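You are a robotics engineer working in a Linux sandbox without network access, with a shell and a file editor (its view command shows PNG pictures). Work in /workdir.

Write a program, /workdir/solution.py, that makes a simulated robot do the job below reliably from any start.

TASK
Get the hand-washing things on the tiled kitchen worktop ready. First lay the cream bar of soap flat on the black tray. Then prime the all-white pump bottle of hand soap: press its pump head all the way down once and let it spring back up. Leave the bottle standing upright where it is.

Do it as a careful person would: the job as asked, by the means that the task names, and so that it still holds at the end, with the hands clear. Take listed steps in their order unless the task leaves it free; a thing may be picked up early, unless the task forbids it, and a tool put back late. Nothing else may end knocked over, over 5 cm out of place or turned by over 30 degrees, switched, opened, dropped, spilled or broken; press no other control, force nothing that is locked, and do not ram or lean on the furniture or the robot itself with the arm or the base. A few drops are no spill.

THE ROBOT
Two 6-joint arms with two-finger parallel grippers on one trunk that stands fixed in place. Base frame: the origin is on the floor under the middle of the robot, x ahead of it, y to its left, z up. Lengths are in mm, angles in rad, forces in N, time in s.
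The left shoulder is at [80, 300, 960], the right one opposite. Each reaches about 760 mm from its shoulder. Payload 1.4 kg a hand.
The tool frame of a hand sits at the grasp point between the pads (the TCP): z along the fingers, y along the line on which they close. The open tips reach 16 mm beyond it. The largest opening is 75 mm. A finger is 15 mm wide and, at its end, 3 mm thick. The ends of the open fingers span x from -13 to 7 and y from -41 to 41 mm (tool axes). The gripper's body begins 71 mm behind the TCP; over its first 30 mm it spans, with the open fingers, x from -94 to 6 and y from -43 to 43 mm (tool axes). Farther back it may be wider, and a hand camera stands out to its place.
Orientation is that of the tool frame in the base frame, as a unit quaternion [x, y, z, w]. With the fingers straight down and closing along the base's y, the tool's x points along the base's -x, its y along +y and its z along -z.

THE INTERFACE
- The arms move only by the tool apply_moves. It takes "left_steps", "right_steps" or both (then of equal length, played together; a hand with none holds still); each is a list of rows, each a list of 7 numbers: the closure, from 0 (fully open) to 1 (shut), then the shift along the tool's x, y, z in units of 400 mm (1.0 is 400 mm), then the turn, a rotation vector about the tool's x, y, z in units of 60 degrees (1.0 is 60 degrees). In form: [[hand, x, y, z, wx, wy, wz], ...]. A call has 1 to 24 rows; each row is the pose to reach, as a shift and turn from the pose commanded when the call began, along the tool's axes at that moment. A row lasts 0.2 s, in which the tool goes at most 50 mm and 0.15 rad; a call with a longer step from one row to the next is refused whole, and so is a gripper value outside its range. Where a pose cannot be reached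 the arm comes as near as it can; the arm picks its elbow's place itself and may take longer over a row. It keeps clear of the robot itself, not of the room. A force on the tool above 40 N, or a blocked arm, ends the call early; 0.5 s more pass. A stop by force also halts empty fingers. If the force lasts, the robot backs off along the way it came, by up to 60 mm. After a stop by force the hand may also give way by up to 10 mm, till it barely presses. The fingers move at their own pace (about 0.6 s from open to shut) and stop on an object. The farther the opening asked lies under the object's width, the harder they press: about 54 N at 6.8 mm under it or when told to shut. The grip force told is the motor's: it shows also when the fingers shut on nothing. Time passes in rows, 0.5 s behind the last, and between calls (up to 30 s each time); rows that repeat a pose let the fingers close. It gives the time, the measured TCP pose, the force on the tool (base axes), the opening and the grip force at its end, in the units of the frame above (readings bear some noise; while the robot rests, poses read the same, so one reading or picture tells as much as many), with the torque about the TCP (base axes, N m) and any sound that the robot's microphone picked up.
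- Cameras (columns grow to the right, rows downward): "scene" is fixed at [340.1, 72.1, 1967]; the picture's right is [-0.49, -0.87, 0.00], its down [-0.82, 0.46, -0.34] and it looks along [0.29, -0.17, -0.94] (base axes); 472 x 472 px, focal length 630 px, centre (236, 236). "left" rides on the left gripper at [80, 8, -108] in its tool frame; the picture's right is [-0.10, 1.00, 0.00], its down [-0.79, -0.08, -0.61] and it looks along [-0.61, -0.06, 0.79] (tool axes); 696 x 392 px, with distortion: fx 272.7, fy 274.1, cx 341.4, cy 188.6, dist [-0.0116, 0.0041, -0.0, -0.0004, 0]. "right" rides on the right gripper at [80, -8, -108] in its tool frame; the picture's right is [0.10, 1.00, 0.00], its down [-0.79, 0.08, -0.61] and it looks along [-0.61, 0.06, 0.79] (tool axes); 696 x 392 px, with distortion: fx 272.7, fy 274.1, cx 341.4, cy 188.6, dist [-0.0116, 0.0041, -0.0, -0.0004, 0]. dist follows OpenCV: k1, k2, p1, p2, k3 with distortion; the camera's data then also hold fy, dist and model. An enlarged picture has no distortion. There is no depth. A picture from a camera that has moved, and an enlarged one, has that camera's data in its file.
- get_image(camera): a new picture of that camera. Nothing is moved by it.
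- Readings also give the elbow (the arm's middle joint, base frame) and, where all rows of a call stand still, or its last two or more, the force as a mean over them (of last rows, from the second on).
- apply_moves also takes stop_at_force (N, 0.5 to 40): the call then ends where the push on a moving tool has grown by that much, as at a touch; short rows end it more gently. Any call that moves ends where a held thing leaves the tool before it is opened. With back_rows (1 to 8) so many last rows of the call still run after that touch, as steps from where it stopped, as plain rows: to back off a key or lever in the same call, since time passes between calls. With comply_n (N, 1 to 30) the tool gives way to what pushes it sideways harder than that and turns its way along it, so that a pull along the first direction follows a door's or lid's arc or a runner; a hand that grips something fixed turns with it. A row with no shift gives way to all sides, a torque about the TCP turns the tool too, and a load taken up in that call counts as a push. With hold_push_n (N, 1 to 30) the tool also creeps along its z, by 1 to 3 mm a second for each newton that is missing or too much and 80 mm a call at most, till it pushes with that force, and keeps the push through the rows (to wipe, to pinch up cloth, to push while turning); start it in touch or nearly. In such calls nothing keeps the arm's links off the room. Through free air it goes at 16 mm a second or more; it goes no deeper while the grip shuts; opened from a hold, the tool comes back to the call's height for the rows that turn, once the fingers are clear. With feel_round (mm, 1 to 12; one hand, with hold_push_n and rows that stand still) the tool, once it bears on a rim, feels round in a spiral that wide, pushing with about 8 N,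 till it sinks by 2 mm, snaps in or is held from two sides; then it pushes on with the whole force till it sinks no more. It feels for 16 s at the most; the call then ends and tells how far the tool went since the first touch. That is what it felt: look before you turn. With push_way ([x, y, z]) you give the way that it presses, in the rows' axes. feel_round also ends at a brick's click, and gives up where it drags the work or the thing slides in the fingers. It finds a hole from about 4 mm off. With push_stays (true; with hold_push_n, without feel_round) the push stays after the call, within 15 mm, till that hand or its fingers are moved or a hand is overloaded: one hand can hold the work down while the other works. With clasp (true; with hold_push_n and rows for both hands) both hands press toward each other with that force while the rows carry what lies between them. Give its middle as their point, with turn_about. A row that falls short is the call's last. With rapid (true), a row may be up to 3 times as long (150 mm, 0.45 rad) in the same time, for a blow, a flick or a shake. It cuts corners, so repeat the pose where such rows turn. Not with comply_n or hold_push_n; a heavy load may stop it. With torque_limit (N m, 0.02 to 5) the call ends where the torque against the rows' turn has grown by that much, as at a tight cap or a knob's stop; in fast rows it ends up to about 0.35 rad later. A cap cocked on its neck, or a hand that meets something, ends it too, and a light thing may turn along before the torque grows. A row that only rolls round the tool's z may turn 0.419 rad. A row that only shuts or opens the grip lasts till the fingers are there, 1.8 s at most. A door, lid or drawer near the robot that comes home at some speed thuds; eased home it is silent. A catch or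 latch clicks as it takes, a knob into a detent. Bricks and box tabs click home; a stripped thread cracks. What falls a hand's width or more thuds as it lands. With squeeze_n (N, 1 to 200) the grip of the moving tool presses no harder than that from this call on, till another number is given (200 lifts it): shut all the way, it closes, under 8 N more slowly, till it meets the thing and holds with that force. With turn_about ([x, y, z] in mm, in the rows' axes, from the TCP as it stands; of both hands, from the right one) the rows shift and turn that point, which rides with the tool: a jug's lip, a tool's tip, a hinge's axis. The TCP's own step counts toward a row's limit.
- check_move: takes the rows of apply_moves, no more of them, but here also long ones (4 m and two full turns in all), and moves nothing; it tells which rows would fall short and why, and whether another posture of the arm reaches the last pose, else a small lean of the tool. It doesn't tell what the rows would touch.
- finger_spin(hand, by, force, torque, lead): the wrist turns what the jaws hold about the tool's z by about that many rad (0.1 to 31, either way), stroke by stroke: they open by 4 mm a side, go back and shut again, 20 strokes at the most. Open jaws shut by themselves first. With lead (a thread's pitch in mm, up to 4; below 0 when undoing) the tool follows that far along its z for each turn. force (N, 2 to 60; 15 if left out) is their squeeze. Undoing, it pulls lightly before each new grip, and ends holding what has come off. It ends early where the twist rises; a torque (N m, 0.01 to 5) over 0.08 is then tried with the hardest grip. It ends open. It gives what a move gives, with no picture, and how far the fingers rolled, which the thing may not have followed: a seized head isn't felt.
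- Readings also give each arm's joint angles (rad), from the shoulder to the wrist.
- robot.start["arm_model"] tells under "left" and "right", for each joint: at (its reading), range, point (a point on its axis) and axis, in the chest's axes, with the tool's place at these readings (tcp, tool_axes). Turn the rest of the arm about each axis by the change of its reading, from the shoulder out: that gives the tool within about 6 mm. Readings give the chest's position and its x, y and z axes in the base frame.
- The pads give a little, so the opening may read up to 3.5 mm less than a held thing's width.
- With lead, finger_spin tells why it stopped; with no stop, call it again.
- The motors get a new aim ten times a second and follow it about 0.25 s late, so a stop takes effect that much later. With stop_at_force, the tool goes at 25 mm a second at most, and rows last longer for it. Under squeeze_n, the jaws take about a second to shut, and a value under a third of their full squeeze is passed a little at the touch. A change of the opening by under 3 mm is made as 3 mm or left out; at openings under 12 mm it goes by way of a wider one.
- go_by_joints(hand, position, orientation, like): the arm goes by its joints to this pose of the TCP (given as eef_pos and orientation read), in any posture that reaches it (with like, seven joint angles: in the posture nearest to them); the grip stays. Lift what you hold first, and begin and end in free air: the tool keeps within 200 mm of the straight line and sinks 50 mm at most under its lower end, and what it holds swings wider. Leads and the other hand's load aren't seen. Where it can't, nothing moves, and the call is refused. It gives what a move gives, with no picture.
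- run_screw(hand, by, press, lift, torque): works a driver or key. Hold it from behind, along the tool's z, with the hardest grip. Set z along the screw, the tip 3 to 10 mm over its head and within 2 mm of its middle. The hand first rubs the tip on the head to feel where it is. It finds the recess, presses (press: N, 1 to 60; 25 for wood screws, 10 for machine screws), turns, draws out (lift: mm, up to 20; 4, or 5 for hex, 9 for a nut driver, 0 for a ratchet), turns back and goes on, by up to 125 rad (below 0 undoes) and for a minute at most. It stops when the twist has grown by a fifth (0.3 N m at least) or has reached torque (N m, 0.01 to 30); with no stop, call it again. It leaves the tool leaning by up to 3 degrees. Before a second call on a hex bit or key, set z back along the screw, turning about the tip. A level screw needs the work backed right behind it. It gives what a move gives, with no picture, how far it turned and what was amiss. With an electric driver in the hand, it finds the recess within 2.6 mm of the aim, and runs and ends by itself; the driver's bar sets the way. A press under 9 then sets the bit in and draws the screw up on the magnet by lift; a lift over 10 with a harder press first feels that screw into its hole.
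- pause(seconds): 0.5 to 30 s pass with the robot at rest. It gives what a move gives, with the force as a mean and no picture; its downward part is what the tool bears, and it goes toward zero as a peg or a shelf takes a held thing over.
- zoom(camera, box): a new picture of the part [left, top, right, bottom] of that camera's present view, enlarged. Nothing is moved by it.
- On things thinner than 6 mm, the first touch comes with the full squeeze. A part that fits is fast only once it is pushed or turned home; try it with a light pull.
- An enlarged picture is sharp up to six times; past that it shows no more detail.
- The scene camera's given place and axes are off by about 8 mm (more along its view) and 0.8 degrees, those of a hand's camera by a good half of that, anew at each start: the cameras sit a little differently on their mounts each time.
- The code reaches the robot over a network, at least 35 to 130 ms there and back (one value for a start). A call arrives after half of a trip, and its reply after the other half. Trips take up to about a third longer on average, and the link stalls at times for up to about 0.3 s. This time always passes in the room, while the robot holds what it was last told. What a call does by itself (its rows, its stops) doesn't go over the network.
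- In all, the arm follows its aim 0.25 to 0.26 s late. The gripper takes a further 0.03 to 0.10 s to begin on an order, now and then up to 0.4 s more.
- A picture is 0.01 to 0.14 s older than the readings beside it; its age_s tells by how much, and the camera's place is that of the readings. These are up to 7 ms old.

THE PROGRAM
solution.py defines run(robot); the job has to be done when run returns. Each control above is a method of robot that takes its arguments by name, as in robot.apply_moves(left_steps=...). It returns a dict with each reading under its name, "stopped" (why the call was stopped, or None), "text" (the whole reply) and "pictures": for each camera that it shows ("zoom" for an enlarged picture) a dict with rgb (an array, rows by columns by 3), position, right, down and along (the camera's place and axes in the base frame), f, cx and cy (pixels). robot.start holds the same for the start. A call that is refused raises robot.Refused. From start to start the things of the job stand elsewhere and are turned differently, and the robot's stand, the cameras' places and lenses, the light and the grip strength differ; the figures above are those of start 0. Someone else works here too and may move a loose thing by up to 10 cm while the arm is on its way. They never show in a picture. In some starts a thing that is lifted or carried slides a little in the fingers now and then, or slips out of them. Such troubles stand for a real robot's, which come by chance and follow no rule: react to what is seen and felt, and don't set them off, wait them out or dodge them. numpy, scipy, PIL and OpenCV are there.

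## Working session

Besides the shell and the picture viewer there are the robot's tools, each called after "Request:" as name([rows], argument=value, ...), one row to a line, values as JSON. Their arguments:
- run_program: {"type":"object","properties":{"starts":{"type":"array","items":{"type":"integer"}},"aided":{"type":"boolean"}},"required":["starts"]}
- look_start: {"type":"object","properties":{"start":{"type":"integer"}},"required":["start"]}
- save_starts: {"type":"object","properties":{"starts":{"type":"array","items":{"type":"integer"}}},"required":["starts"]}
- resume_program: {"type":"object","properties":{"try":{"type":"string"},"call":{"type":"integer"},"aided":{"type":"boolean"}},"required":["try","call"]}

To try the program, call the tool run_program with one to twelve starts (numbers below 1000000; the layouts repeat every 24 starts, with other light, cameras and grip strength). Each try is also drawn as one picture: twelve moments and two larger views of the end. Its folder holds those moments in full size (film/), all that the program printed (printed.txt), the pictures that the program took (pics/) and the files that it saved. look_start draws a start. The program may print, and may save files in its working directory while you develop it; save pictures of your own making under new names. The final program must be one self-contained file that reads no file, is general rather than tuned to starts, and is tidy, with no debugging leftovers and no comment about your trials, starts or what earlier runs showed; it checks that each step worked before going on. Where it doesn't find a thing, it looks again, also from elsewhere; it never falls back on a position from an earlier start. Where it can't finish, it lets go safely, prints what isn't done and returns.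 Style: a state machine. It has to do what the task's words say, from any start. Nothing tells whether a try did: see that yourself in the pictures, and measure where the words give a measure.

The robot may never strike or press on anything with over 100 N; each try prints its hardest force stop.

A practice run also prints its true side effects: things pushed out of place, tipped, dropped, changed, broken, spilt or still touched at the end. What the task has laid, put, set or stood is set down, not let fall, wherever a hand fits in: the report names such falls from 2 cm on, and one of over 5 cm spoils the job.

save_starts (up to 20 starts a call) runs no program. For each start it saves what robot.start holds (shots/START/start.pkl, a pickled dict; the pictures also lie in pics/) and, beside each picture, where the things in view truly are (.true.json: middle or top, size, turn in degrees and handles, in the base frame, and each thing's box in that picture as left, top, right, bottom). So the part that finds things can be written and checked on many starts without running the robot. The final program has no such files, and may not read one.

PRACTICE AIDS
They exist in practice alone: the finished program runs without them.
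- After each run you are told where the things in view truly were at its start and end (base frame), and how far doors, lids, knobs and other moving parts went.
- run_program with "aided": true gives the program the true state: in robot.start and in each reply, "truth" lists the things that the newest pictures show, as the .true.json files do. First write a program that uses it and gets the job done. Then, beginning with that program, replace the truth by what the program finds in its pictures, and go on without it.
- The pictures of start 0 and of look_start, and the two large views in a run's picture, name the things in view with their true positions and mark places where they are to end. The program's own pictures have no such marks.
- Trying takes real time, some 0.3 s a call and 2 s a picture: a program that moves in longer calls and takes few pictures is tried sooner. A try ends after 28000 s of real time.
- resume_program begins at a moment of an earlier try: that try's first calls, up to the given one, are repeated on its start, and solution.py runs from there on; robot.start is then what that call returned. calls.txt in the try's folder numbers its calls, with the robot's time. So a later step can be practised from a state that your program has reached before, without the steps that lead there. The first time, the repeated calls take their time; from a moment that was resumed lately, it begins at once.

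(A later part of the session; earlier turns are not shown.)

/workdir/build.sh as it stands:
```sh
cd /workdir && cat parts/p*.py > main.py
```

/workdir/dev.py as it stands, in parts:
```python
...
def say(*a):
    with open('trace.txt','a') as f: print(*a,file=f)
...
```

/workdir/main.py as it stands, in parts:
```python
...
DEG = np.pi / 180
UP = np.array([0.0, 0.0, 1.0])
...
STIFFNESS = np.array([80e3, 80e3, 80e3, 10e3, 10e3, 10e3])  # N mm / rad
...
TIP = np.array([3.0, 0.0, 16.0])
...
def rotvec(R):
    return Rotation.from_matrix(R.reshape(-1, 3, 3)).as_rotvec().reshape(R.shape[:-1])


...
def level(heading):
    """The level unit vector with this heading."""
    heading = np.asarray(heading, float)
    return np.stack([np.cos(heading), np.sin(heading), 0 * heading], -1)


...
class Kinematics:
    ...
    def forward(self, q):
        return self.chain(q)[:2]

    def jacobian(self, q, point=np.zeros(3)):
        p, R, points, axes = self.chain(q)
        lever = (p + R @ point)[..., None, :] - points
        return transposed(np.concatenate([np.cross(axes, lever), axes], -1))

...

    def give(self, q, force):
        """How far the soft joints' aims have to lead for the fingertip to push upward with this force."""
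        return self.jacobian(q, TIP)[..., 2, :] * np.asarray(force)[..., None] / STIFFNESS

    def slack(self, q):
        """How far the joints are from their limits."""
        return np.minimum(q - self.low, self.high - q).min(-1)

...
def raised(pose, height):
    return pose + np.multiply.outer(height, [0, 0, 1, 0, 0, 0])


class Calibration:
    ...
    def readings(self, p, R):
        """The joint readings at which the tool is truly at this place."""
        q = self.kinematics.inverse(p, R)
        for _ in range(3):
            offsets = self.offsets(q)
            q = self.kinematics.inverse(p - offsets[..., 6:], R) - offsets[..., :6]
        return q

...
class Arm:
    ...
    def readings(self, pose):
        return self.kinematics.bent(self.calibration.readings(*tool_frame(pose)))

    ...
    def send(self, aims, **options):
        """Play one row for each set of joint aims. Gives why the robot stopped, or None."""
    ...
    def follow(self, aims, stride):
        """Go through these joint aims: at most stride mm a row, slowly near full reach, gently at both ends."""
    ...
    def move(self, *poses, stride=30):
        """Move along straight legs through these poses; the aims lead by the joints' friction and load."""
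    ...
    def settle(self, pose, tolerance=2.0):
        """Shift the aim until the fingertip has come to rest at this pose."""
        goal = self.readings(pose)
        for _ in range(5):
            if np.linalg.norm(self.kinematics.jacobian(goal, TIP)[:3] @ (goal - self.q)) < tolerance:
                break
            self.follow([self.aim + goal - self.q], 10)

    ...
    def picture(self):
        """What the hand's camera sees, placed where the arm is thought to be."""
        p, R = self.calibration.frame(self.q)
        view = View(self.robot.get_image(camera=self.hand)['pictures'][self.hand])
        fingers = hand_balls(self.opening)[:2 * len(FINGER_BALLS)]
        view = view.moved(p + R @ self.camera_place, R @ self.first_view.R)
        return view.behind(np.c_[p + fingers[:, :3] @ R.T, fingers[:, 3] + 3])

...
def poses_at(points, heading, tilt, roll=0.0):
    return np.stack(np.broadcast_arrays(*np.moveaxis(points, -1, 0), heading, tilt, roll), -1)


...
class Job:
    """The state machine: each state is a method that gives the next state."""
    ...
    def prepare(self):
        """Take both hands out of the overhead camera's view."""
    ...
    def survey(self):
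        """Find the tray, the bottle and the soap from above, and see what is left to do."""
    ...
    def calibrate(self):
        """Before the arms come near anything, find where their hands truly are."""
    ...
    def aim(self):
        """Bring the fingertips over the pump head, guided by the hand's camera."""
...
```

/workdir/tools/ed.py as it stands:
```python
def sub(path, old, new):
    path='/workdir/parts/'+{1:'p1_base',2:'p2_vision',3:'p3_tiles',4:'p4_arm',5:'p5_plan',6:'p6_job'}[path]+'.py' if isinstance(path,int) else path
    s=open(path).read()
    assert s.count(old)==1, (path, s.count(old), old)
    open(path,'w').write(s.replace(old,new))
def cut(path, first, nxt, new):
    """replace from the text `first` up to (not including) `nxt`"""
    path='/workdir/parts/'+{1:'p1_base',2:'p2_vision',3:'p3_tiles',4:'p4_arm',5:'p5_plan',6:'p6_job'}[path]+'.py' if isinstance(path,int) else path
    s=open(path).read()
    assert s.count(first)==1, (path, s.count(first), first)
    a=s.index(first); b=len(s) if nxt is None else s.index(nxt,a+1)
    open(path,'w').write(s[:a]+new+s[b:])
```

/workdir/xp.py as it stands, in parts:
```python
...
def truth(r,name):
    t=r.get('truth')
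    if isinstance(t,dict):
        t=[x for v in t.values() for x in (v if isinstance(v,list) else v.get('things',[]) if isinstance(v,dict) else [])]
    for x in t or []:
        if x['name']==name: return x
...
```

Request:
run_program(starts=[0], aided=true)

```text
start 0: the program ran to its end; ended at 99 s after 83 calls; force stops 0; side effects: none; picture: runs/026_start0/film.png
truly, at the start (base frame, mm): bar of soap middle [654.0, 75.0, 892.0], turned -56.0 degrees; tea tray top [729.0, -204.0, 885.0], turned 86.0 degrees; hand soap pump middle [732.0, -162.0, 1050.0], slid to -0.0 (shut 0.0, open 13.0); left burner knob middle [507.0, -430.0, 780.0], turned to -0.0 degrees (shut 0.0, open 150.0); rear burner knob middle [507.0, -430.0, 700.0], turned to 0.0 degrees (shut 0.0, open 150.0); lacquer tray middle [729.0, -204.0, 889.0], turned 86.0 degrees; hand soap bottle middle [732.0, -154.0, 957.0], turned -3.0 degrees; chopstick drawer middle [702.0, -61.0, 767.0], slid to 0.0 (shut 0.0, open 400.0); right sink cupboard door middle [523.0, 448.0, 505.0], turned to 0.0 degrees (shut 0.0, open 100.0); fish grill drawer middle [602.0, -655.0, 704.0], slid to 0.0 (shut 0.0, open 320.0)
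truly, at the end (base frame, mm): bar of soap middle [654.0, 75.0, 892.0], turned -56.0 degrees; tea tray top [729.0, -204.0, 885.0], turned 87.0 degrees; hand soap pump middle [732.0, -162.0, 1050.0], slid to -0.0 (shut 0.0, open 13.0); hand soap bottle middle [732.0, -154.0, 957.0], turned -4.0 degrees; lacquer tray middle [729.0, -204.0, 889.0], turned 87.0 degrees; chopstick drawer middle [702.0, -61.0, 767.0], slid to 0.0 (shut 0.0, open 400.0); kettle plug middle [1161.0, -50.0, 985.0], turned -90.0 degrees
truly, parts that move: hand soap pump slides from 0 (shut) to 13 (open) mm: -0 at the start, -0 to 2.9 on the way, -0 at the end; left burner knob turns from 0 (shut) to 150 (open) degrees: -0 at the start, -0 to -0 on the way, -0 at the end; rear burner knob turns from 0 (shut) to 150 (open) degrees: 0 at the start, 0 to 0 on the way, 0 at the end; chopstick drawer slides from 0 (shut) to 400 (open) mm: 0 at the start, 0 to 0 on the way, 0 at the end; right sink cupboard door turns from 0 (shut) to 100 (open) degrees: 0 at the start, 0 to 0 on the way, 0 at the end; fish grill drawer slides from 0 (shut) to 320 (open) mm: 0 at the start, 0 to 0 on the way, 0 at the end
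```

```bash
cd /workdir; grep -A100 '^touch' runs/026_start0/trace.txt | cut -c1-420
```

```text
touch None 69.5 pose [-2.2  0.2 -0.6 -0.  -0.4  0.1] F [0.6, 0.2, 2.7] [] {}
     pump 0.4 0
hold 4.5 {'push_stays': True} None 71.7 pose [-2.2  0.3 -5.3 -0.   0.4  0. ] F [8.1, 1.2, 6.3] [] {'right_mean force': [0.16, -0.08, 4.95]}
     pump 2.8 0
pause None 73.3 pose [-2.   0.3 -6.3 -0.   0.6  0. ] F [2.8, 0.4, 7.1] [] {'right_mean force': [3.23, 0.58, 5.86]}
     pump 2.9 0
released None 75.1 pose [ 0.   1.2  0.2 -0.1  2.4 -0.1] F [4.4, -0.2, -0.1] [] {}
     pump -0.0 0
touch None 81.1 pose [-0.3  1.5 -3.3  0.   1.8 -0. ] F [0.5, -0.1, 2.0] [] {}
     pump 1.4 0
   STOP 68 stopped in row 7 (right hand): the arm was blocked (hand on something outside); the commanded pose is now the 
hold 8 {'push_stays': True} stopped in row 7 (right hand): the arm was blocked (hand on something outside); the commanded pose is now the measured one 83.6 pose [ 3.1  1.7  0.5  0.   6.6 -0.2] F [2.3, 0.2, 1.8] ['stopped in row 7 (right hand): the arm was blocked (hand on something outside); the commanded pose is now the measured one'] {'right_mean force': [-1.45, -0.44, 9.51]}
     pump 0.5 0
pause None 85.2 pose [ 2.5  1.6 -2.2  0.   6.  -0.2] F [2.5, 0.0, -0.9] [] {'right_mean force': [2.1, 0.42, 0.27]}
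     pump 0.2 0
released None 87.1 pose [-0.7  0.5 -0.6 -0.  -0.5  0.1] F [-9.6, -2.0, -2.7] [] {}
     pump -0.0 0
touch None 93.6 pose [-2.5  0.6 -2.5  0.2 -1.1 -0.1] F [-0.5, 0.4, 2.5] [] {}
     pump 1.1 0
   STOP 78 stopped in row 7 (right hand): the arm was blocked (hand on something outside); the commanded pose is now the 
hold 8 {} stopped in row 7 (right hand): the arm was blocked (hand on something outside); the commanded pose is now the measured one 96.2 pose [-1.6  0.9 -0.4  0.2  1.2 -0. ] F [3.3, 0.4, 1.0] ['stopped in row 7 (right hand): the arm was blocked (hand on something outside); the commanded pose is now the measured one'] {'right_mean force': [2.2, 0.35, 9.34]}
     pump 0.3 0
pause None 97.8 pose [-1.8  0.9 -0.7  0.2  1.1 -0. ] F [2.1, 1.1, 0.4] [] {'right_mean force': [3.2, 0.71, 0.55]}
     pump 0.2 0
released None 99.2 pose [-2.5  0.7  2.   0.2 -0.6  0. ] F [-5.1, -1.3, -1.6] [] {}
     pump -0.0 0
```

```bash
cd /workdir; cat > tools/e_.py <<'E'
from ed import *
cut(1,"    def give(self","    def slack(",'''    def give(self, q, force, point=TIP):
        """How far the soft joints' aims have to lead for this point of the hand to push upward with this force."""
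        return self.jacobian(q, point)[..., 2, :] * np.asarray(force)[..., None] / STIFFNESS

''')
E
(cd tools; python3 e_.py); sh build.sh; cat > solution.py <<'E'
import sys
sys.path.insert(0,'/workdir')
import dev,pickle,main
from main import *
def exp(robot):
    J=Job(robot); J.prepare(); J.survey(); J.calibrate(); J.aim()
    arm,(pose,head)=J.arm,J.goal; K=arm.kinematics
    def show(tag):
        r=robot.last; dev.say(tag,str(r['stopped'])[:30],r['clock'],'pose',(arm.pose()-pose)*dev.P6,'F',r['right_force'],r.get('right_mean force'))
        arm.picture(); dev.say('     pump',robot.truth['hand soap pump'].get('now'),robot.truth['hand soap bottle'].get('tilt'),robot.truth['hand soap bottle']['centre'])
    head=head-level(pose[3])*8
    for tilt,beyond,at in ((85,12,0),(85,48,-22),(62,3,14)):
        pose=poses_at(head+beyond*level(pose[3])+(0 if beyond>20 else 3)*UP,pose[3],tilt*DEG)
        arm.move(raised(arm.pose(),30),stride=10); arm.move(raised(pose,25),stride=10); arm.settle(raised(pose,20),3)
        arm.move(raised(pose,6),stride=5)
        resting=arm.readings(pose); arm.follow([resting+K.give(resting,-2.5)],8); show('touch')
        touch=arm.pose(); F=np.r_[4.5,7,9.5,12,14.5,17,19,np.arange(21,38)]; pt=np.array([7,0,at])
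        sunk=arm.readings(raised(touch,-np.clip(F-3,0,13))); aims=sunk+K.give(sunk,-F,pt); t0=robot.last['clock']
        st=arm.send(aims); show(f'ramp {tilt} {beyond} from {t0}')
        if st:
            row=int(st.split('row ')[1].split()[0]); p,R=K.forward(aims[row-1]); p0,R0=K.forward(sunk[row-1])
            dev.say('    row',row,'F',F[row-1],'joint lead',np.round(aims[row-1]-sunk[row-1],2).tolist(),'tcp',np.linalg.norm(p-p0),np.linalg.norm(rotvec(R@R0.T)))
def run(robot):
    dev.run(robot,exp)
E
```

```text
(no output)
```

Request:
run_program(starts=[2], aided=true)

```text
start 2: the program ran to its end; ended at 76 s after 61 calls; force stops 0; side effects: hand soap pump is still touched; picture: runs/027_start2/film.png
truly, at the start (base frame, mm): bar of soap middle [627.0, 86.0, 892.0], turned -134.0 degrees; tea tray top [636.0, -260.0, 886.0], turned -77.0 degrees; hand soap pump middle [646.0, -301.0, 1051.0], slid to -0.0 (shut 0.0, open 13.0); left burner knob middle [507.0, -430.0, 780.0], turned to -0.0 degrees (shut 0.0, open 150.0); lacquer tray middle [636.0, -260.0, 890.0], turned -77.0 degrees; rear burner knob middle [507.0, -430.0, 700.0], turned to 0.0 degrees (shut 0.0, open 150.0); hand soap bottle middle [647.0, -309.0, 957.0], turned -167.0 degrees; chopstick drawer middle [702.0, -61.0, 767.0], slid to 0.0 (shut 0.0, open 400.0); right sink cupboard door middle [523.0, 448.0, 505.0], turned to 0.0 degrees (shut 0.0, open 100.0); fish grill drawer middle [602.0, -655.0, 704.0], slid to 0.0 (shut 0.0, open 320.0)
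truly, at the end (base frame, mm): bar of soap middle [627.0, 86.0, 892.0], turned -134.0 degrees; tea tray top [636.0, -260.0, 886.0], turned -77.0 degrees; hand soap pump middle [646.0, -301.0, 1050.0], slid to 0.6 (shut 0.0, open 13.0); hand soap bottle middle [647.0, -309.0, 957.0], turned -167.0 degrees; lacquer tray middle [636.0, -260.0, 890.0], turned -77.0 degrees; chopstick drawer middle [702.0, -61.0, 767.0], slid to 0.0 (shut 0.0, open 400.0)
truly, parts that move: hand soap pump slides from 0 (shut) to 13 (open) mm: -0 at the start, -0 to 0.6 on the way, 0.6 at the end; left burner knob turns from 0 (shut) to 150 (open) degrees: -0 at the start, -0 to -0 on the way, -0 at the end; rear burner knob turns from 0 (shut) to 150 (open) degrees: 0 at the start, 0 to 0 on the way, 0 at the end; chopstick drawer slides from 0 (shut) to 400 (open) mm: 0 at the start, 0 to 0 on the way, 0 at the end; right sink cupboard door turns from 0 (shut) to 100 (open) degrees: 0 at the start, 0 to 0 on the way, 0 at the end; fish grill drawer slides from 0 (shut) to 320 (open) mm: 0 at the start, 0 to 0 on the way, 0 at the end
 recent call last):
  File "/workdir/dev.py", line 69, in run
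    try: (fn or main.run)(spy)
         ~~~~~~~~~~~~~~~~^^^^^
  File "solution.py", line 18, in exp
    sunk=arm.readings(raised(touch,-np.clip(F-3,0,13))); aims=sunk+K.give(sunk,-F,pt); t0=robot.last['clock']
                                                                                          ~~~~~~~~~~^^^^^^^^^
KeyError: 'clock'
```

```bash
cd /workdir; grep -A100 '^touch' runs/027_start2/trace.txt | cut -c1-320
```

```text
touch None 75.9 pose [-0.2 -0.3 -2.2 -0.1 -0.5  0. ] F [1.8, -0.1, 2.8] None
     pump 0.5 0 [647.0, -309.0, 957.0]
Traceback (most recent call last):
  File "/workdir/dev.py", line 69, in run
    try: (fn or main.run)(spy)
         ~~~~~~~~~~~~~~~~^^^^^
  File "solution.py", line 18, in exp
    sunk=arm.readings(raised(touch,-np.clip(F-3,0,13))); aims=sunk+K.give(sunk,-F,pt); t0=robot.last['clock']
                                                                                          ~~~~~~~~~~^^^^^^^^^
KeyError: 'clock'
```

```bash
cd /workdir && ls && cat build.sh && wc -l parts/*.py && cat solution.py && cat tools/sol_dev.py && cat tools/exp_press.py
```

```text
__pycache__
build.sh
dev.py
kin.py
main.py
parts
pics
reg.py
runs
shots
solution.py
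start0
tools
view
xp.py
cd /workdir && cat parts/p*.py > main.py
  207 parts/p1_base.py
  298 parts/p2_vision.py
  130 parts/p3_tiles.py
  216 parts/p4_arm.py
  360 parts/p5_plan.py
  376 parts/p6_job.py
 1587 total
import sys
sys.path.insert(0,'/workdir')
import dev,pickle,main
from main import *
def exp(robot):
    J=Job(robot); J.prepare(); J.survey(); J.calibrate(); J.aim()
    arm,(pose,head)=J.arm,J.goal; K=arm.kinematics
    def show(tag):
        r=robot.last; dev.say(tag,str(r['stopped'])[:30],r['clock'],'pose',(arm.pose()-pose)*dev.P6,'F',r['right_force'],r.get('right_mean force'))
        arm.picture(); dev.say('     pump',robot.truth['hand soap pump'].get('now'),robot.truth['hand soap bottle'].get('tilt'),robot.truth['hand soap bottle']['centre'])
    head=head-level(pose[3])*8
    for tilt,beyond,at in ((85,12,0),(85,48,-22),(62,3,14)):
        pose=poses_at(head+beyond*level(pose[3])+(0 if beyond>20 else 3)*UP,pose[3],tilt*DEG)
        arm.move(raised(arm.pose(),30),stride=10); arm.move(raised(pose,25),stride=10); arm.settle(raised(pose,20),3)
        arm.move(raised(pose,6),stride=5)
        resting=arm.readings(pose); arm.follow([resting+K.give(resting,-2.5)],8); show('touch')
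        touch=arm.pose(); F=np.r_[4.5,7,9.5,12,14.5,17,19,np.arange(21,38)]; pt=np.array([7,0,at])
        sunk=arm.readings(raised(touch,-np.clip(F-3,0,13))); aims=sunk+K.give(sunk,-F,pt); t0=robot.last['clock']
        st=arm.send(aims); show(f'ramp {tilt} {beyond} from {t0}')
        if st:
            row=int(st.split('row ')[1].split()[0]); p,R=K.forward(aims[row-1]); p0,R0=K.forward(sunk[row-1])
            dev.say('    row',row,'F',F[row-1],'joint lead',np.round(aims[row-1]-sunk[row-1],2).tolist(),'tcp',np.linalg.norm(p-p0),np.linalg.norm(rotvec(R@R0.T)))
def run(robot):
    dev.run(robot,exp)
import sys
sys.path.insert(0,'/workdir')
import dev
def run(robot):
    dev.run(robot)
import sys
sys.path.insert(0,'/workdir')
import dev,pickle,main
from main import *
def exp(robot):
    main.TEST_FORCE,main.TEST_SINK=19,1
    J=Job(robot); J.prepare(); J.survey(); J.calibrate(); J.aim(); J.press()
def run(robot):
    dev.run(robot,exp)
```

```bash
cd /workdir && cat parts/p1*.py parts/p2*.py
```

```text
"""Lay the bar of soap flat on the tray, then prime the pump bottle with one full stroke.

Places are kept in the frame of the overhead camera. Each arm is tied to that frame by
finding the worktop's tile pattern in its own camera. Lengths are in mm, angles in rad.
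"""
import copy
import itertools
from dataclasses import dataclass

import cv2
import numpy as np
from scipy.optimize import least_squares, minimize
from scipy.spatial.transform import Rotation

DEG = np.pi / 180
UP = np.array([0.0, 0.0, 1.0])

# The worktop and the things on it.
TOP = 880.0
FRONT = 520.0
BACK = 1000.0
SOAP_HALF = np.array([37.5, 24.0])
SOAP_HEIGHT = 24.0
SOAP_CORNER = 10.0
SOAP_WEIGHT = 0.8
TRAY_HALF = np.array([150.0, 100.0])
TRAY_CORNER = 18.0
TRAY_FLOOR = TOP + 5
TRAY_RIM = TOP + 18
TRAY_WALL = 6.0
BOTTLE_HALF = np.array([25.0, 25.0])
BOTTLE_HEIGHT = 120.0
PUMP_HEIGHT = 172.0
PUMP_RADIUS = 11.5
SPOUT = 45.0
PUMP_STROKE = 13.0
HEAD = TRAY_FLOOR + PUMP_HEIGHT
PRESS_FORCE = 27.0
PRESS_OPENING = 8.0

# The arm: links from the shoulder to the wrist, and places in the tool frame.
LINKS = np.array([[0.0, 0.0, 264.0], [-60.0, 0.0, 245.0], [0.0, 0.0, 74.0]])
SHOULDER = np.array([20.0, 0.0, 0.0])
WRIST_TO_TCP = np.array([44.0, 0.0, 166.0])
STIFFNESS = np.array([80e3, 80e3, 80e3, 10e3, 10e3, 10e3])  # N mm / rad
PLAY = np.radians([0.15, 1.0, 0.3, 0.4, 0.2, 0.2])  # how far friction keeps a joint behind its aim
LEAST_BEND = 0.28  # a straighter arm truly reaches no farther, and strays from its readings
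WRIST_GIVE = 0.55  # a joint much farther from its aim counts as blocked
TIP = np.array([3.0, 0.0, 16.0])
OPENING = 75.0


class Trouble(Exception):
    """A step did not work out."""


# ---------------------------------------------------------------- geometry

def turn(axis, angle):
    """Rotation matrices about the x (0), y (1) or z (2) axis."""
    angle = np.asarray(angle, float)
    i, j = (axis + 1) % 3, (axis + 2) % 3
    R = np.zeros(angle.shape + (3, 3))
    R[..., axis, axis] = 1
    R[..., i, i] = R[..., j, j] = np.cos(angle)
    R[..., j, i] = np.sin(angle)
    R[..., i, j] = -np.sin(angle)
    return R


def apply(R, v):
    return np.einsum('...ij,...j->...i', R, v)


def transposed(R):
    return np.swapaxes(R, -1, -2)


def matrix(rotvec):
    rotvec = np.asarray(rotvec, float)
    return Rotation.from_rotvec(rotvec.reshape(-1, 3)).as_matrix().reshape(rotvec.shape + (3,))


def rotvec(R):
    return Rotation.from_matrix(R.reshape(-1, 3, 3)).as_rotvec().reshape(R.shape[:-1])


def attitude(heading, tilt, roll=0.0):
    """Tool axes for fingers that lean by tilt from straight down toward heading."""
    return turn(2, heading) @ turn(1, np.pi - np.asarray(tilt)) @ turn(2, roll)


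def level(heading):
    """The level unit vector with this heading."""
    heading = np.asarray(heading, float)
    return np.stack([np.cos(heading), np.sin(heading), 0 * heading], -1)


def half_turns(angle):
    """The angle less whole half turns, between -90 and 90 degrees."""
    return (angle + np.pi / 2) % np.pi - np.pi / 2


def combinations(*values):
    """All combinations of the values, as one flat array for each."""
    return [a.ravel() for a in np.meshgrid(*values, indexing='ij')]


def local(place, points):
    """Level coordinates of points along and across a thing at place = (x, y, yaw)."""
    place = np.asarray(place, float)
    d = points[..., :2] - place[..., :2]
    c, s = np.cos(place[..., 2]), np.sin(place[..., 2])
    return np.stack([c * d[..., 0] + s * d[..., 1], c * d[..., 1] - s * d[..., 0]], -1)


def placed(place, points):
    """Points given relative to a thing at place = (x, y, yaw), in the base frame."""
    place = np.asarray(place, float)
    return apply(turn(2, place[..., 2]), points) + place * [1, 1, 0]


def outside(uv, half, corner):
    """Signed distance from a rectangle with rounded corners."""
    d = np.abs(uv) - half + corner
    return np.linalg.norm(np.maximum(d, 0), axis=-1) + np.minimum(d.max(-1), 0) - corner


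def outline(half, corner, z=0.0, steps=4):
    """Corner points of a level rectangle with rounded corners."""
    arcs = []
    for k, sign in enumerate(([1, 1], [-1, 1], [-1, -1], [1, -1])):
        arc = corner * level((k + np.linspace(0, 1, steps)) * np.pi / 2)
        arcs.append(arc + np.r_[(half - corner) * sign, z])
    return np.concatenate(arcs)


class Kinematics:
    """Closed-form model of one arm; all joint angles are zero when it points straight up."""
    JOINTS = [0, 1, 3, 4, 5, 6]
    ZERO = np.array([0, 0, 0, 0, np.pi / 2, 0])
    STRAIGHT = np.arctan2(-LINKS[1, 0], LINKS[1, 2])

    def __init__(self, start, hand):
        model = start['arm_model'][hand]
        mirror = np.sign(model['axis'][0][2])
        self.sign = np.array([mirror, 1, 1, 1, mirror, mirror])
        self.base = np.r_[model['point'][0][:2], model['point'][1][2]] + start['chest position']
        ends = [self.angles(end) for end in np.transpose(model['range'])]
        self.low, self.high = np.min(ends, 0), np.max(ends, 0)
        self.low[2] = self.STRAIGHT + LEAST_BEND

    def angles(self, readings):
        return (np.asarray(readings)[self.JOINTS] - self.ZERO) * self.sign

    def chain(self, q):
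        """Tool place and axes, and a point on each joint's axis with its direction."""
        yaw = turn(2, q[..., 0])
        points = [np.broadcast_to(self.base, q.shape[:-1] + (3,)), self.base + yaw @ SHOULDER]
        for link, pitch in zip(LINKS, np.moveaxis(np.cumsum(q[..., 1:4], -1), -1, 0)):
            frame = yaw @ turn(1, pitch)
            points.append(points[-1] + frame @ link)
        R = frame @ turn(0, q[..., 4]) @ turn(2, q[..., 5])
        axes = [yaw[..., 2]] + 3 * [yaw[..., 1]] + [frame[..., 0], R[..., 2]]
        return points[-1] + R @ WRIST_TO_TCP, R, np.stack(points + points[-1:], -2), np.stack(axes, -2)

    def forward(self, q):
        return self.chain(q)[:2]

    def jacobian(self, q, point=np.zeros(3)):
        p, R, points, axes = self.chain(q)
        lever = (p + R @ point)[..., None, :] - points
        return transposed(np.concatenate([np.cross(axes, lever), axes], -1))

    def inverse(self, p, R):
        """Joint angles for a tool pose, with the elbow up; straight where it is too far."""
        wrist = p - R @ WRIST_TO_TCP - self.base
        yaw = np.arctan2(wrist[..., 1], wrist[..., 0])
        M = turn(2, -yaw) @ R
        pitch = np.arctan2(M[..., 0, 2], M[..., 2, 2]) % (2 * np.pi)
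        swing = -np.arcsin(np.clip(M[..., 1, 2], -1, 1))
        roll = np.arctan2(M[..., 1, 0], M[..., 1, 1])
        out = np.hypot(wrist[..., 0], wrist[..., 1]) - SHOULDER[0] - LINKS[2, 2] * np.sin(pitch)
        rise = wrist[..., 2] - LINKS[2, 2] * np.cos(pitch)
        upper, fore = np.linalg.norm(LINKS[:2], axis=1)
        bend = np.arccos(np.clip((out ** 2 + rise ** 2 - upper ** 2 - fore ** 2) / (2 * upper * fore), -1, 1))
        shoulder = np.arctan2(out, rise) - np.arctan2(fore * np.sin(bend), upper + fore * np.cos(bend))
        elbow = bend + self.STRAIGHT
        return np.stack([yaw, shoulder, elbow, pitch - shoulder - elbow, swing, roll], -1)

    def bent(self, q):
        """The posture with the elbow kept from straight and the hand's height and attitude as they are."""
        return q + np.multiply.outer(np.maximum(self.low[2] - q[..., 2], 0), [0, -0.49, 1, -0.51, 0, 0])

    def give(self, q, force, point=TIP):
        """How far the soft joints' aims have to lead for this point of the hand to push upward with this force."""
        return self.jacobian(q, point)[..., 2, :] * np.asarray(force)[..., None] / STIFFNESS

    def slack(self, q):
        """How far the joints are from their limits."""
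        return np.minimum(q - self.low, self.high - q).min(-1)

    def bearing(self, p):
        return np.arctan2(p[..., 1] - self.base[1], p[..., 0] - self.base[0])

    def distance(self, p):
        return np.linalg.norm(p[..., :2] - self.base[:2], axis=-1)


# ---------------------------------------------------------------- pictures

def blur(image, sigma):
    return cv2.GaussianBlur(image, (0, 0), sigma)


def sample(image, uv):
    """The image's values at these pixel places."""
    flat = np.reshape(uv, (-1, 2)).astype(np.float32)
    maps = np.resize(flat, (-(-len(flat) // 256), 256, 2))
    values = cv2.remap(image, maps, None, cv2.INTER_LINEAR, borderMode=cv2.BORDER_REPLICATE)
    return values.reshape((-1,) + image.shape[2:])[:len(flat)].reshape(uv.shape[:-1] + image.shape[2:])


class View:
    """A picture with its camera. Its tones are brightness, blueness and redness, as logarithms."""

    def __init__(self, picture):
        r, g, b = np.moveaxis(np.log(picture['rgb'].astype(np.float32) + 12), -1, 0)
        self.tones = np.dstack([(r + g) / 2, b - (r + g) / 2, r - g])
        self.size = np.array(r.shape[::-1])
        self.p = np.array(picture['position'], float)
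        self.R = Rotation.from_matrix(np.c_[picture['right'], picture['down'], picture['along']]).as_matrix()
        self.focal = np.array([picture['f'], picture.get('fy', picture['f'])])
        self.centre = np.array([picture['cx'], picture['cy']]) - 0.5
        self.k1, self.k2 = picture.get('dist', (0, 0))[:2]
        self.hidden = None

    def moved(self, p, R):
        view = copy.copy(self)
        view.p, view.R = p, R
        return view

    def behind(self, balls):
        """The view without what these balls (x, y, z, radius) hide."""
        view = copy.copy(self)
        view.hidden = np.zeros(self.tones.shape[:2], np.float32)
        depths = (balls[:, :3] - self.p) @ self.R[:, 2]
        for (u, v), radius, depth in zip(self.project(balls[:, :3]), balls[:, 3], depths):
            if depth > radius:
                cv2.circle(view.hidden, (round(u), round(v)), round(self.focal[0] * radius / depth), 1, -1)
        return view

    def stretch(self, xy):
        r2 = np.minimum((xy ** 2).sum(-1, keepdims=True), 4)
        return 1 + self.k1 * r2 + self.k2 * r2 ** 2

    def project(self, points):
        d = (points - self.p) @ self.R
        xy = d[..., :2] / np.maximum(d[..., 2:], 1)
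        return xy * self.stretch(xy) * self.focal + self.centre

    def ray(self, uv):
        xy = (uv - self.centre) / self.focal
        xy = xy / self.stretch(xy)
        return np.concatenate([xy, np.ones_like(xy[..., :1])], -1) @ self.R.T

    def shows(self, uv):
        inside = ((uv > 1) & (uv < self.size - 2)).all(-1)
        return inside if self.hidden is None else inside & (sample(self.hidden, uv) == 0)

    def scale(self, point):
        """Pixels to a millimetre at this point."""
        return self.focal[0] / np.linalg.norm(point - self.p)

    def plan(self, points):
        """The tones at these points, and which of them are in view."""
        uv = self.project(points)
        return sample(self.tones, uv), self.shows(uv)


def ground(step, z):
    """A grid over the part of the worktop that matters."""
    x, y = np.meshgrid(np.arange(420, 1080, step), np.arange(-560, 440, step), indexing='ij')
    return np.dstack([x, y, np.full(x.shape, z)])


def stencil(half, corner, yaw, step, grow=0.0):
    """The cells of a plan that a rounded rectangle covers, grown by some millimetres."""
    n = int((np.hypot(*half) + 30) / step)
    cells = np.dstack(np.meshgrid(*2 * [np.arange(-n, n + 1) * step], indexing='ij'))
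    return (outside(local([0, 0, yaw], cells), half, corner) < grow).astype(np.float32)


def mean_under(image, mask):
    return cv2.filter2D(image, -1, mask / mask.sum(), borderType=cv2.BORDER_REPLICATE)


def peaks(scores, points, yaws, count, apart):
    """The best (score, place) pairs in plans of scores, one plan for each yaw."""
    best, which = np.max(scores, 0), np.argmax(scores, 0)
    best[(points[..., 0] < FRONT) | (points[..., 0] > BACK)] = -np.inf
    places = []
    for _ in range(count):
        cell = np.unravel_index(best.argmax(), best.shape)
        places.append((best[cell], np.r_[points[cell][:2], yaws[which[cell]]]))
        best[np.linalg.norm(points - points[cell], axis=-1) < apart] = -np.inf
    return places


# ---------------------------------------------------------------- finding things

def block(half, corner, low, high, bevel):
    """The corner points of an upright block with rounded edges."""
    rings = []
    for angle in np.radians([0, 45, 90]):
        inset, rise = bevel * (1 - np.cos(angle)), bevel * (1 - np.sin(angle))
        rings += [outline(half - inset, max(corner - inset, 0), z) for z in (low + rise, high - rise)]
    return np.concatenate(rings)


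def drum(radius, low, high):
    return np.concatenate([outline(np.full(2, radius), radius, z, steps=6) for z in (low, high)])


SOAP_SHAPE = [block(SOAP_HALF, SOAP_CORNER, 0, SOAP_HEIGHT, 9)]
TRAY_SHAPE = [outline(TRAY_HALF - 0.8, TRAY_CORNER, TRAY_RIM - TOP - 2)]
PUMP_SHAPE = [drum(PUMP_RADIUS, PUMP_HEIGHT - 11, PUMP_HEIGHT), drum(13.5, BOTTLE_HEIGHT + 10, BOTTLE_HEIGHT + 24),
              drum(4, BOTTLE_HEIGHT + 20, PUMP_HEIGHT - 5)]
BOTTLE_SHAPE = [block(BOTTLE_HALF, 7, 0, BOTTLE_HEIGHT, 5), *PUMP_SHAPE[:2]]


def silhouette(view, shape, place, base):
    """Pixels along the outline of a thing made of convex parts, and their outward normals."""
    hulls = []
    for part in shape:
        corners = view.project(placed(place, part) + base * UP).astype(np.float32)
        corners = cv2.convexHull(corners, clockwise=False)[:, 0]
        sides = np.roll(corners, -1, 0) - corners
        lengths = np.linalg.norm(sides, axis=1) + 1e-6
        hulls.append((corners, sides, lengths, sides[:, ::-1] * [1, -1] / lengths[:, None]))
    points, normals = [], []
    for hull, count in zip(hulls, (96, 32, 32, 32)):
        corners, sides, lengths, outward = hull
        ends = np.cumsum(lengths)
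        along = (np.arange(count) + 0.5) / count * ends[-1]
        k = np.searchsorted(ends, along)
        uv = corners[k] + sides[k] * (1 - (ends[k] - along) / lengths[k])[:, None]
        seen = view.shows(uv)
        for other in hulls:
            if other is not hull:
                seen &= ((uv[:, None] - other[0]) * other[3]).sum(-1).max(1) > 0
        points.append(uv[seen])
        normals.append(outward[k][seen])
    return np.concatenate(points), np.concatenate(normals)


def share_in_sight(view, shape, place, base):
    """How much of a thing's outline the view would show."""
    return len(silhouette(view, shape, place, base)[0]) / (64 + 32 * len(shape))


def fit_outline(view, shape, guess, merit, spread, offsets=([0], [0], [0], [0]), gaps=(3.5, 1.2)):
    """The place and base height at which the outline has most merit, and that merit.

    The search begins at the guess (x, y, yaw, base height) with all combinations of the offsets.
    merit(inner, outer) judges the tones at a coarse and then a fine gap to both sides of the outline.
    """
    spread = np.array(spread, float)
    free = np.flatnonzero(spread)
    scale = view.scale(guess[[0, 1, 3]])
    states = list(guess + np.transpose(combinations(*offsets)))
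    for gap, keep, share in zip(gaps, (3, 1), (1.0, 0.3)):
        gap = max(gap * scale, 1.3)
        tones = blur(view.tones, gap / 1.5)

        def loss(step, start):
            state = start.copy()
            state[free] += step * spread[free] * share
            uv, normals = silhouette(view, shape, state[:3], state[3])
            if len(uv) < 20:
                return 0.0
            return -np.mean(merit(sample(tones, uv - gap * normals), sample(tones, uv + gap * normals)))

        simplex = np.vstack([np.zeros(len(free)), np.eye(len(free))])
        fits = []
        for state in sorted(states, key=lambda s: loss(simplex[0], s))[:keep]:
            found = minimize(loss, simplex[0], (state,), 'Nelder-Mead',
                             options=dict(initial_simplex=simplex, xatol=0.06, fatol=1))
            state[free] += found.x * spread[free] * share
            fits.append((found.fun, state))
        least, state = min(fits, key=lambda fit: fit[0])
        states = [state]
    return state[:3], state[3], -least


def contrast(inner, outer):
    """How clearly two sets of tones differ, from 0 to 1."""
    return np.tanh(np.linalg.norm((inner - outer) * [5, 10, 10], axis=-1))


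def tray_places(view):
    """Likely places of the tray: a dark rectangle with a bright surround."""
    points = ground(4.0, TRAY_RIM)
    tones, seen = view.plan(points)
    dark = np.where(seen, tones[..., 0] < np.percentile(tones[seen, 0], 85) - 0.85, 0.5).astype(np.float32)
    yaws = np.arange(0, 180, 4) * DEG
    scores = []
    for yaw in yaws:
        core, inner, outer = (stencil(TRAY_HALF, TRAY_CORNER, yaw, 4.0, grow) for grow in (-25, 0, 20))
        scores.append(mean_under(dark, core) + mean_under(dark, inner - core) - 2 * mean_under(dark, outer - inner))
    return peaks(scores, points, yaws, 2, 80)


def fit_tray(view, guess, rise=0):
    """The tray's place near the guess, the height it seems to stand at, and a merit."""
    return fit_outline(view, TRAY_SHAPE, np.r_[guess, TOP], lambda inner, outer: np.tanh((outer - inner)[:, 0]),
                       (5, 5, 0.04, rise))


def tile_tones(view):
    """The usual brightness of the tiles, their usual blueness and that of the white ones."""
    tones = view.tones[::4, ::4].reshape(-1, 3)
    tones = tones[tones[:, 0] > np.percentile(tones[:, 0], 92) - 0.3]
    return np.median(tones[:, 0]), np.median(tones[:, 1]), np.percentile(tones[:, 1], 95)


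def soap_places(view):
    """Likely places of the soap: a bright patch of one even colour, as yellow as most tiles."""
    bright, usual, _ = tile_tones(view)
    points = ground(2.0, TOP + SOAP_HEIGHT - 5)
    rows, columns = np.nonzero(view.shows(view.project(points)))
    points = points[rows.min():rows.max() + 1, columns.min():columns.max() + 1]
    tones, seen = view.plan(points)
    tones = blur(tones, 0.8)
    yaws = np.arange(0, 180, 15) * DEG
    scores = []
    for yaw in yaws:
        mask = stencil(SOAP_HALF, SOAP_CORNER, yaw, 2.0, -4)
        mean = mean_under(tones, mask)
        spread = np.sqrt(np.maximum(mean_under(tones ** 2, mask) - mean ** 2, 0))
        odd = np.maximum(np.abs(mean[..., 1] - usual + 0.02) - 0.08, 0) + np.maximum(bright - 0.1 - mean[..., 0], 0) / 3
        scores.append(-(spread @ [0.1, 1, 0.5]) - 0.3 * odd - 0.2 * mean_under(1 - seen.astype(np.float32), mask))
    return peaks(scores, points, yaws, 2, 50)


def fit_soap(view, guess, base, shift=5.0):
    """The soap's place near the guess, and a merit: one even colour within a clear outline."""
    def merit(inner, outer):
        usual = np.median(inner, 0)
        uneven = np.abs(inner[:, 1] - usual[1]) / 0.1 + 3 * np.maximum(usual[0] - inner[:, 0] - 0.3, 0)
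        return contrast(inner, outer) - np.tanh(uneven ** 2)

    offsets = np.outer([shift, shift, 0.15], [-1, 0, 1])
    place, _, merit = fit_outline(view, SOAP_SHAPE, np.r_[guess, base], merit, (5, 5, 0.1, 0), (*offsets, [0]))
    top = np.transpose(combinations(np.arange(-28, 29, 4), np.arange(-15, 16, 3), [base + SOAP_HEIGHT - 2]))
    blue = view.plan(placed(place, top))[0][:, 1]
    return place, merit - 10 * np.percentile(np.abs(blue - np.median(blue)), 80)


def bottle_places(view, tray):
    """Likely places of the bottle: a white upright block, looked for on the tray first."""
    bright, _, white = tile_tones(view)
    tones = blur(view.tones, 0.8)
    whiteness = np.exp(-(np.minimum(tones[..., 1] - white + 0.03, 0) / 0.09) ** 2) * (tones[..., 0] > bright - 0.8)
    points = ground(5.0, TRAY_FLOOR)
    ring = level(np.arange(10) * np.pi / 5)
    heights = np.linspace(0, BOTTLE_HEIGHT, 6)[:, None, None] * UP

    def white_at(offsets):
        uv = view.project(points[:, :, None] + offsets.reshape(-1, 3))
        return (sample(whiteness.astype(np.float32), uv) * view.shows(uv)).mean(-1)

    on_tray = outside(local(tray, points), TRAY_HALF, TRAY_CORNER) < -25
    score = white_at(heights + 20 * ring) - 0.6 * white_at(heights + 48 * ring) + 0.3 * on_tray
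    return peaks([score], points, [0.0], 5, 60)


def fit_bottle(view, guess):
    """The bottle's place near the guess, and a merit: whiter or brighter than what lies behind."""
    def merit(inner, outer):
        return np.tanh(np.maximum((inner - outer) @ [1, 4, 0], 0))

    offsets = [-6, 0, 6], [-6, 0, 6], np.arange(0, 90, 15) * DEG, [0]
    place, _, merit = fit_outline(view, BOTTLE_SHAPE, np.r_[guess, TRAY_FLOOR], merit, (5, 5, 0.1, 0), offsets)
    return place, merit


def fit_pump(view, head):
    """The middle of the pump head's top as a hand's camera sees it near the given point, and a merit."""
    def merit(inner, outer):
        hues = inner[..., 1:] - np.median(inner[..., 1:], -2, keepdims=True)
        return contrast(inner, outer) - np.tanh((hues ** 2).sum(-1) / 0.15 ** 2)

    guess = np.r_[head[:2], 0, head[2] - PUMP_HEIGHT]
    uv, normals = silhouette(view, PUMP_SHAPE, guess[:3], guess[3])
    if len(uv) < 40:
        return head, 0.0
    scale = view.scale(head)
    tones, steps = blur(view.tones, scale), np.arange(-20, 20.1, 1.0) * scale
    shifts = np.transpose(combinations(steps, steps))[:, None]
    merits = merit(sample(tones, uv + shifts - 2 * scale * normals), sample(tones, uv + shifts + 2 * scale * normals))
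    ray = view.ray(view.project(head) + shifts[(merits * view.shows(uv + shifts)).mean(1).argmax(), 0])
    guess[[0, 1, 3]] += view.p + ray * np.linalg.norm(head - view.p) / np.linalg.norm(ray) - head
    place, base, merit = fit_outline(view, PUMP_SHAPE, guess, merit, (3, 3, 0, 3), gaps=(1.5, 0.8))
    return np.r_[place[:2], base + PUMP_HEIGHT], merit
```

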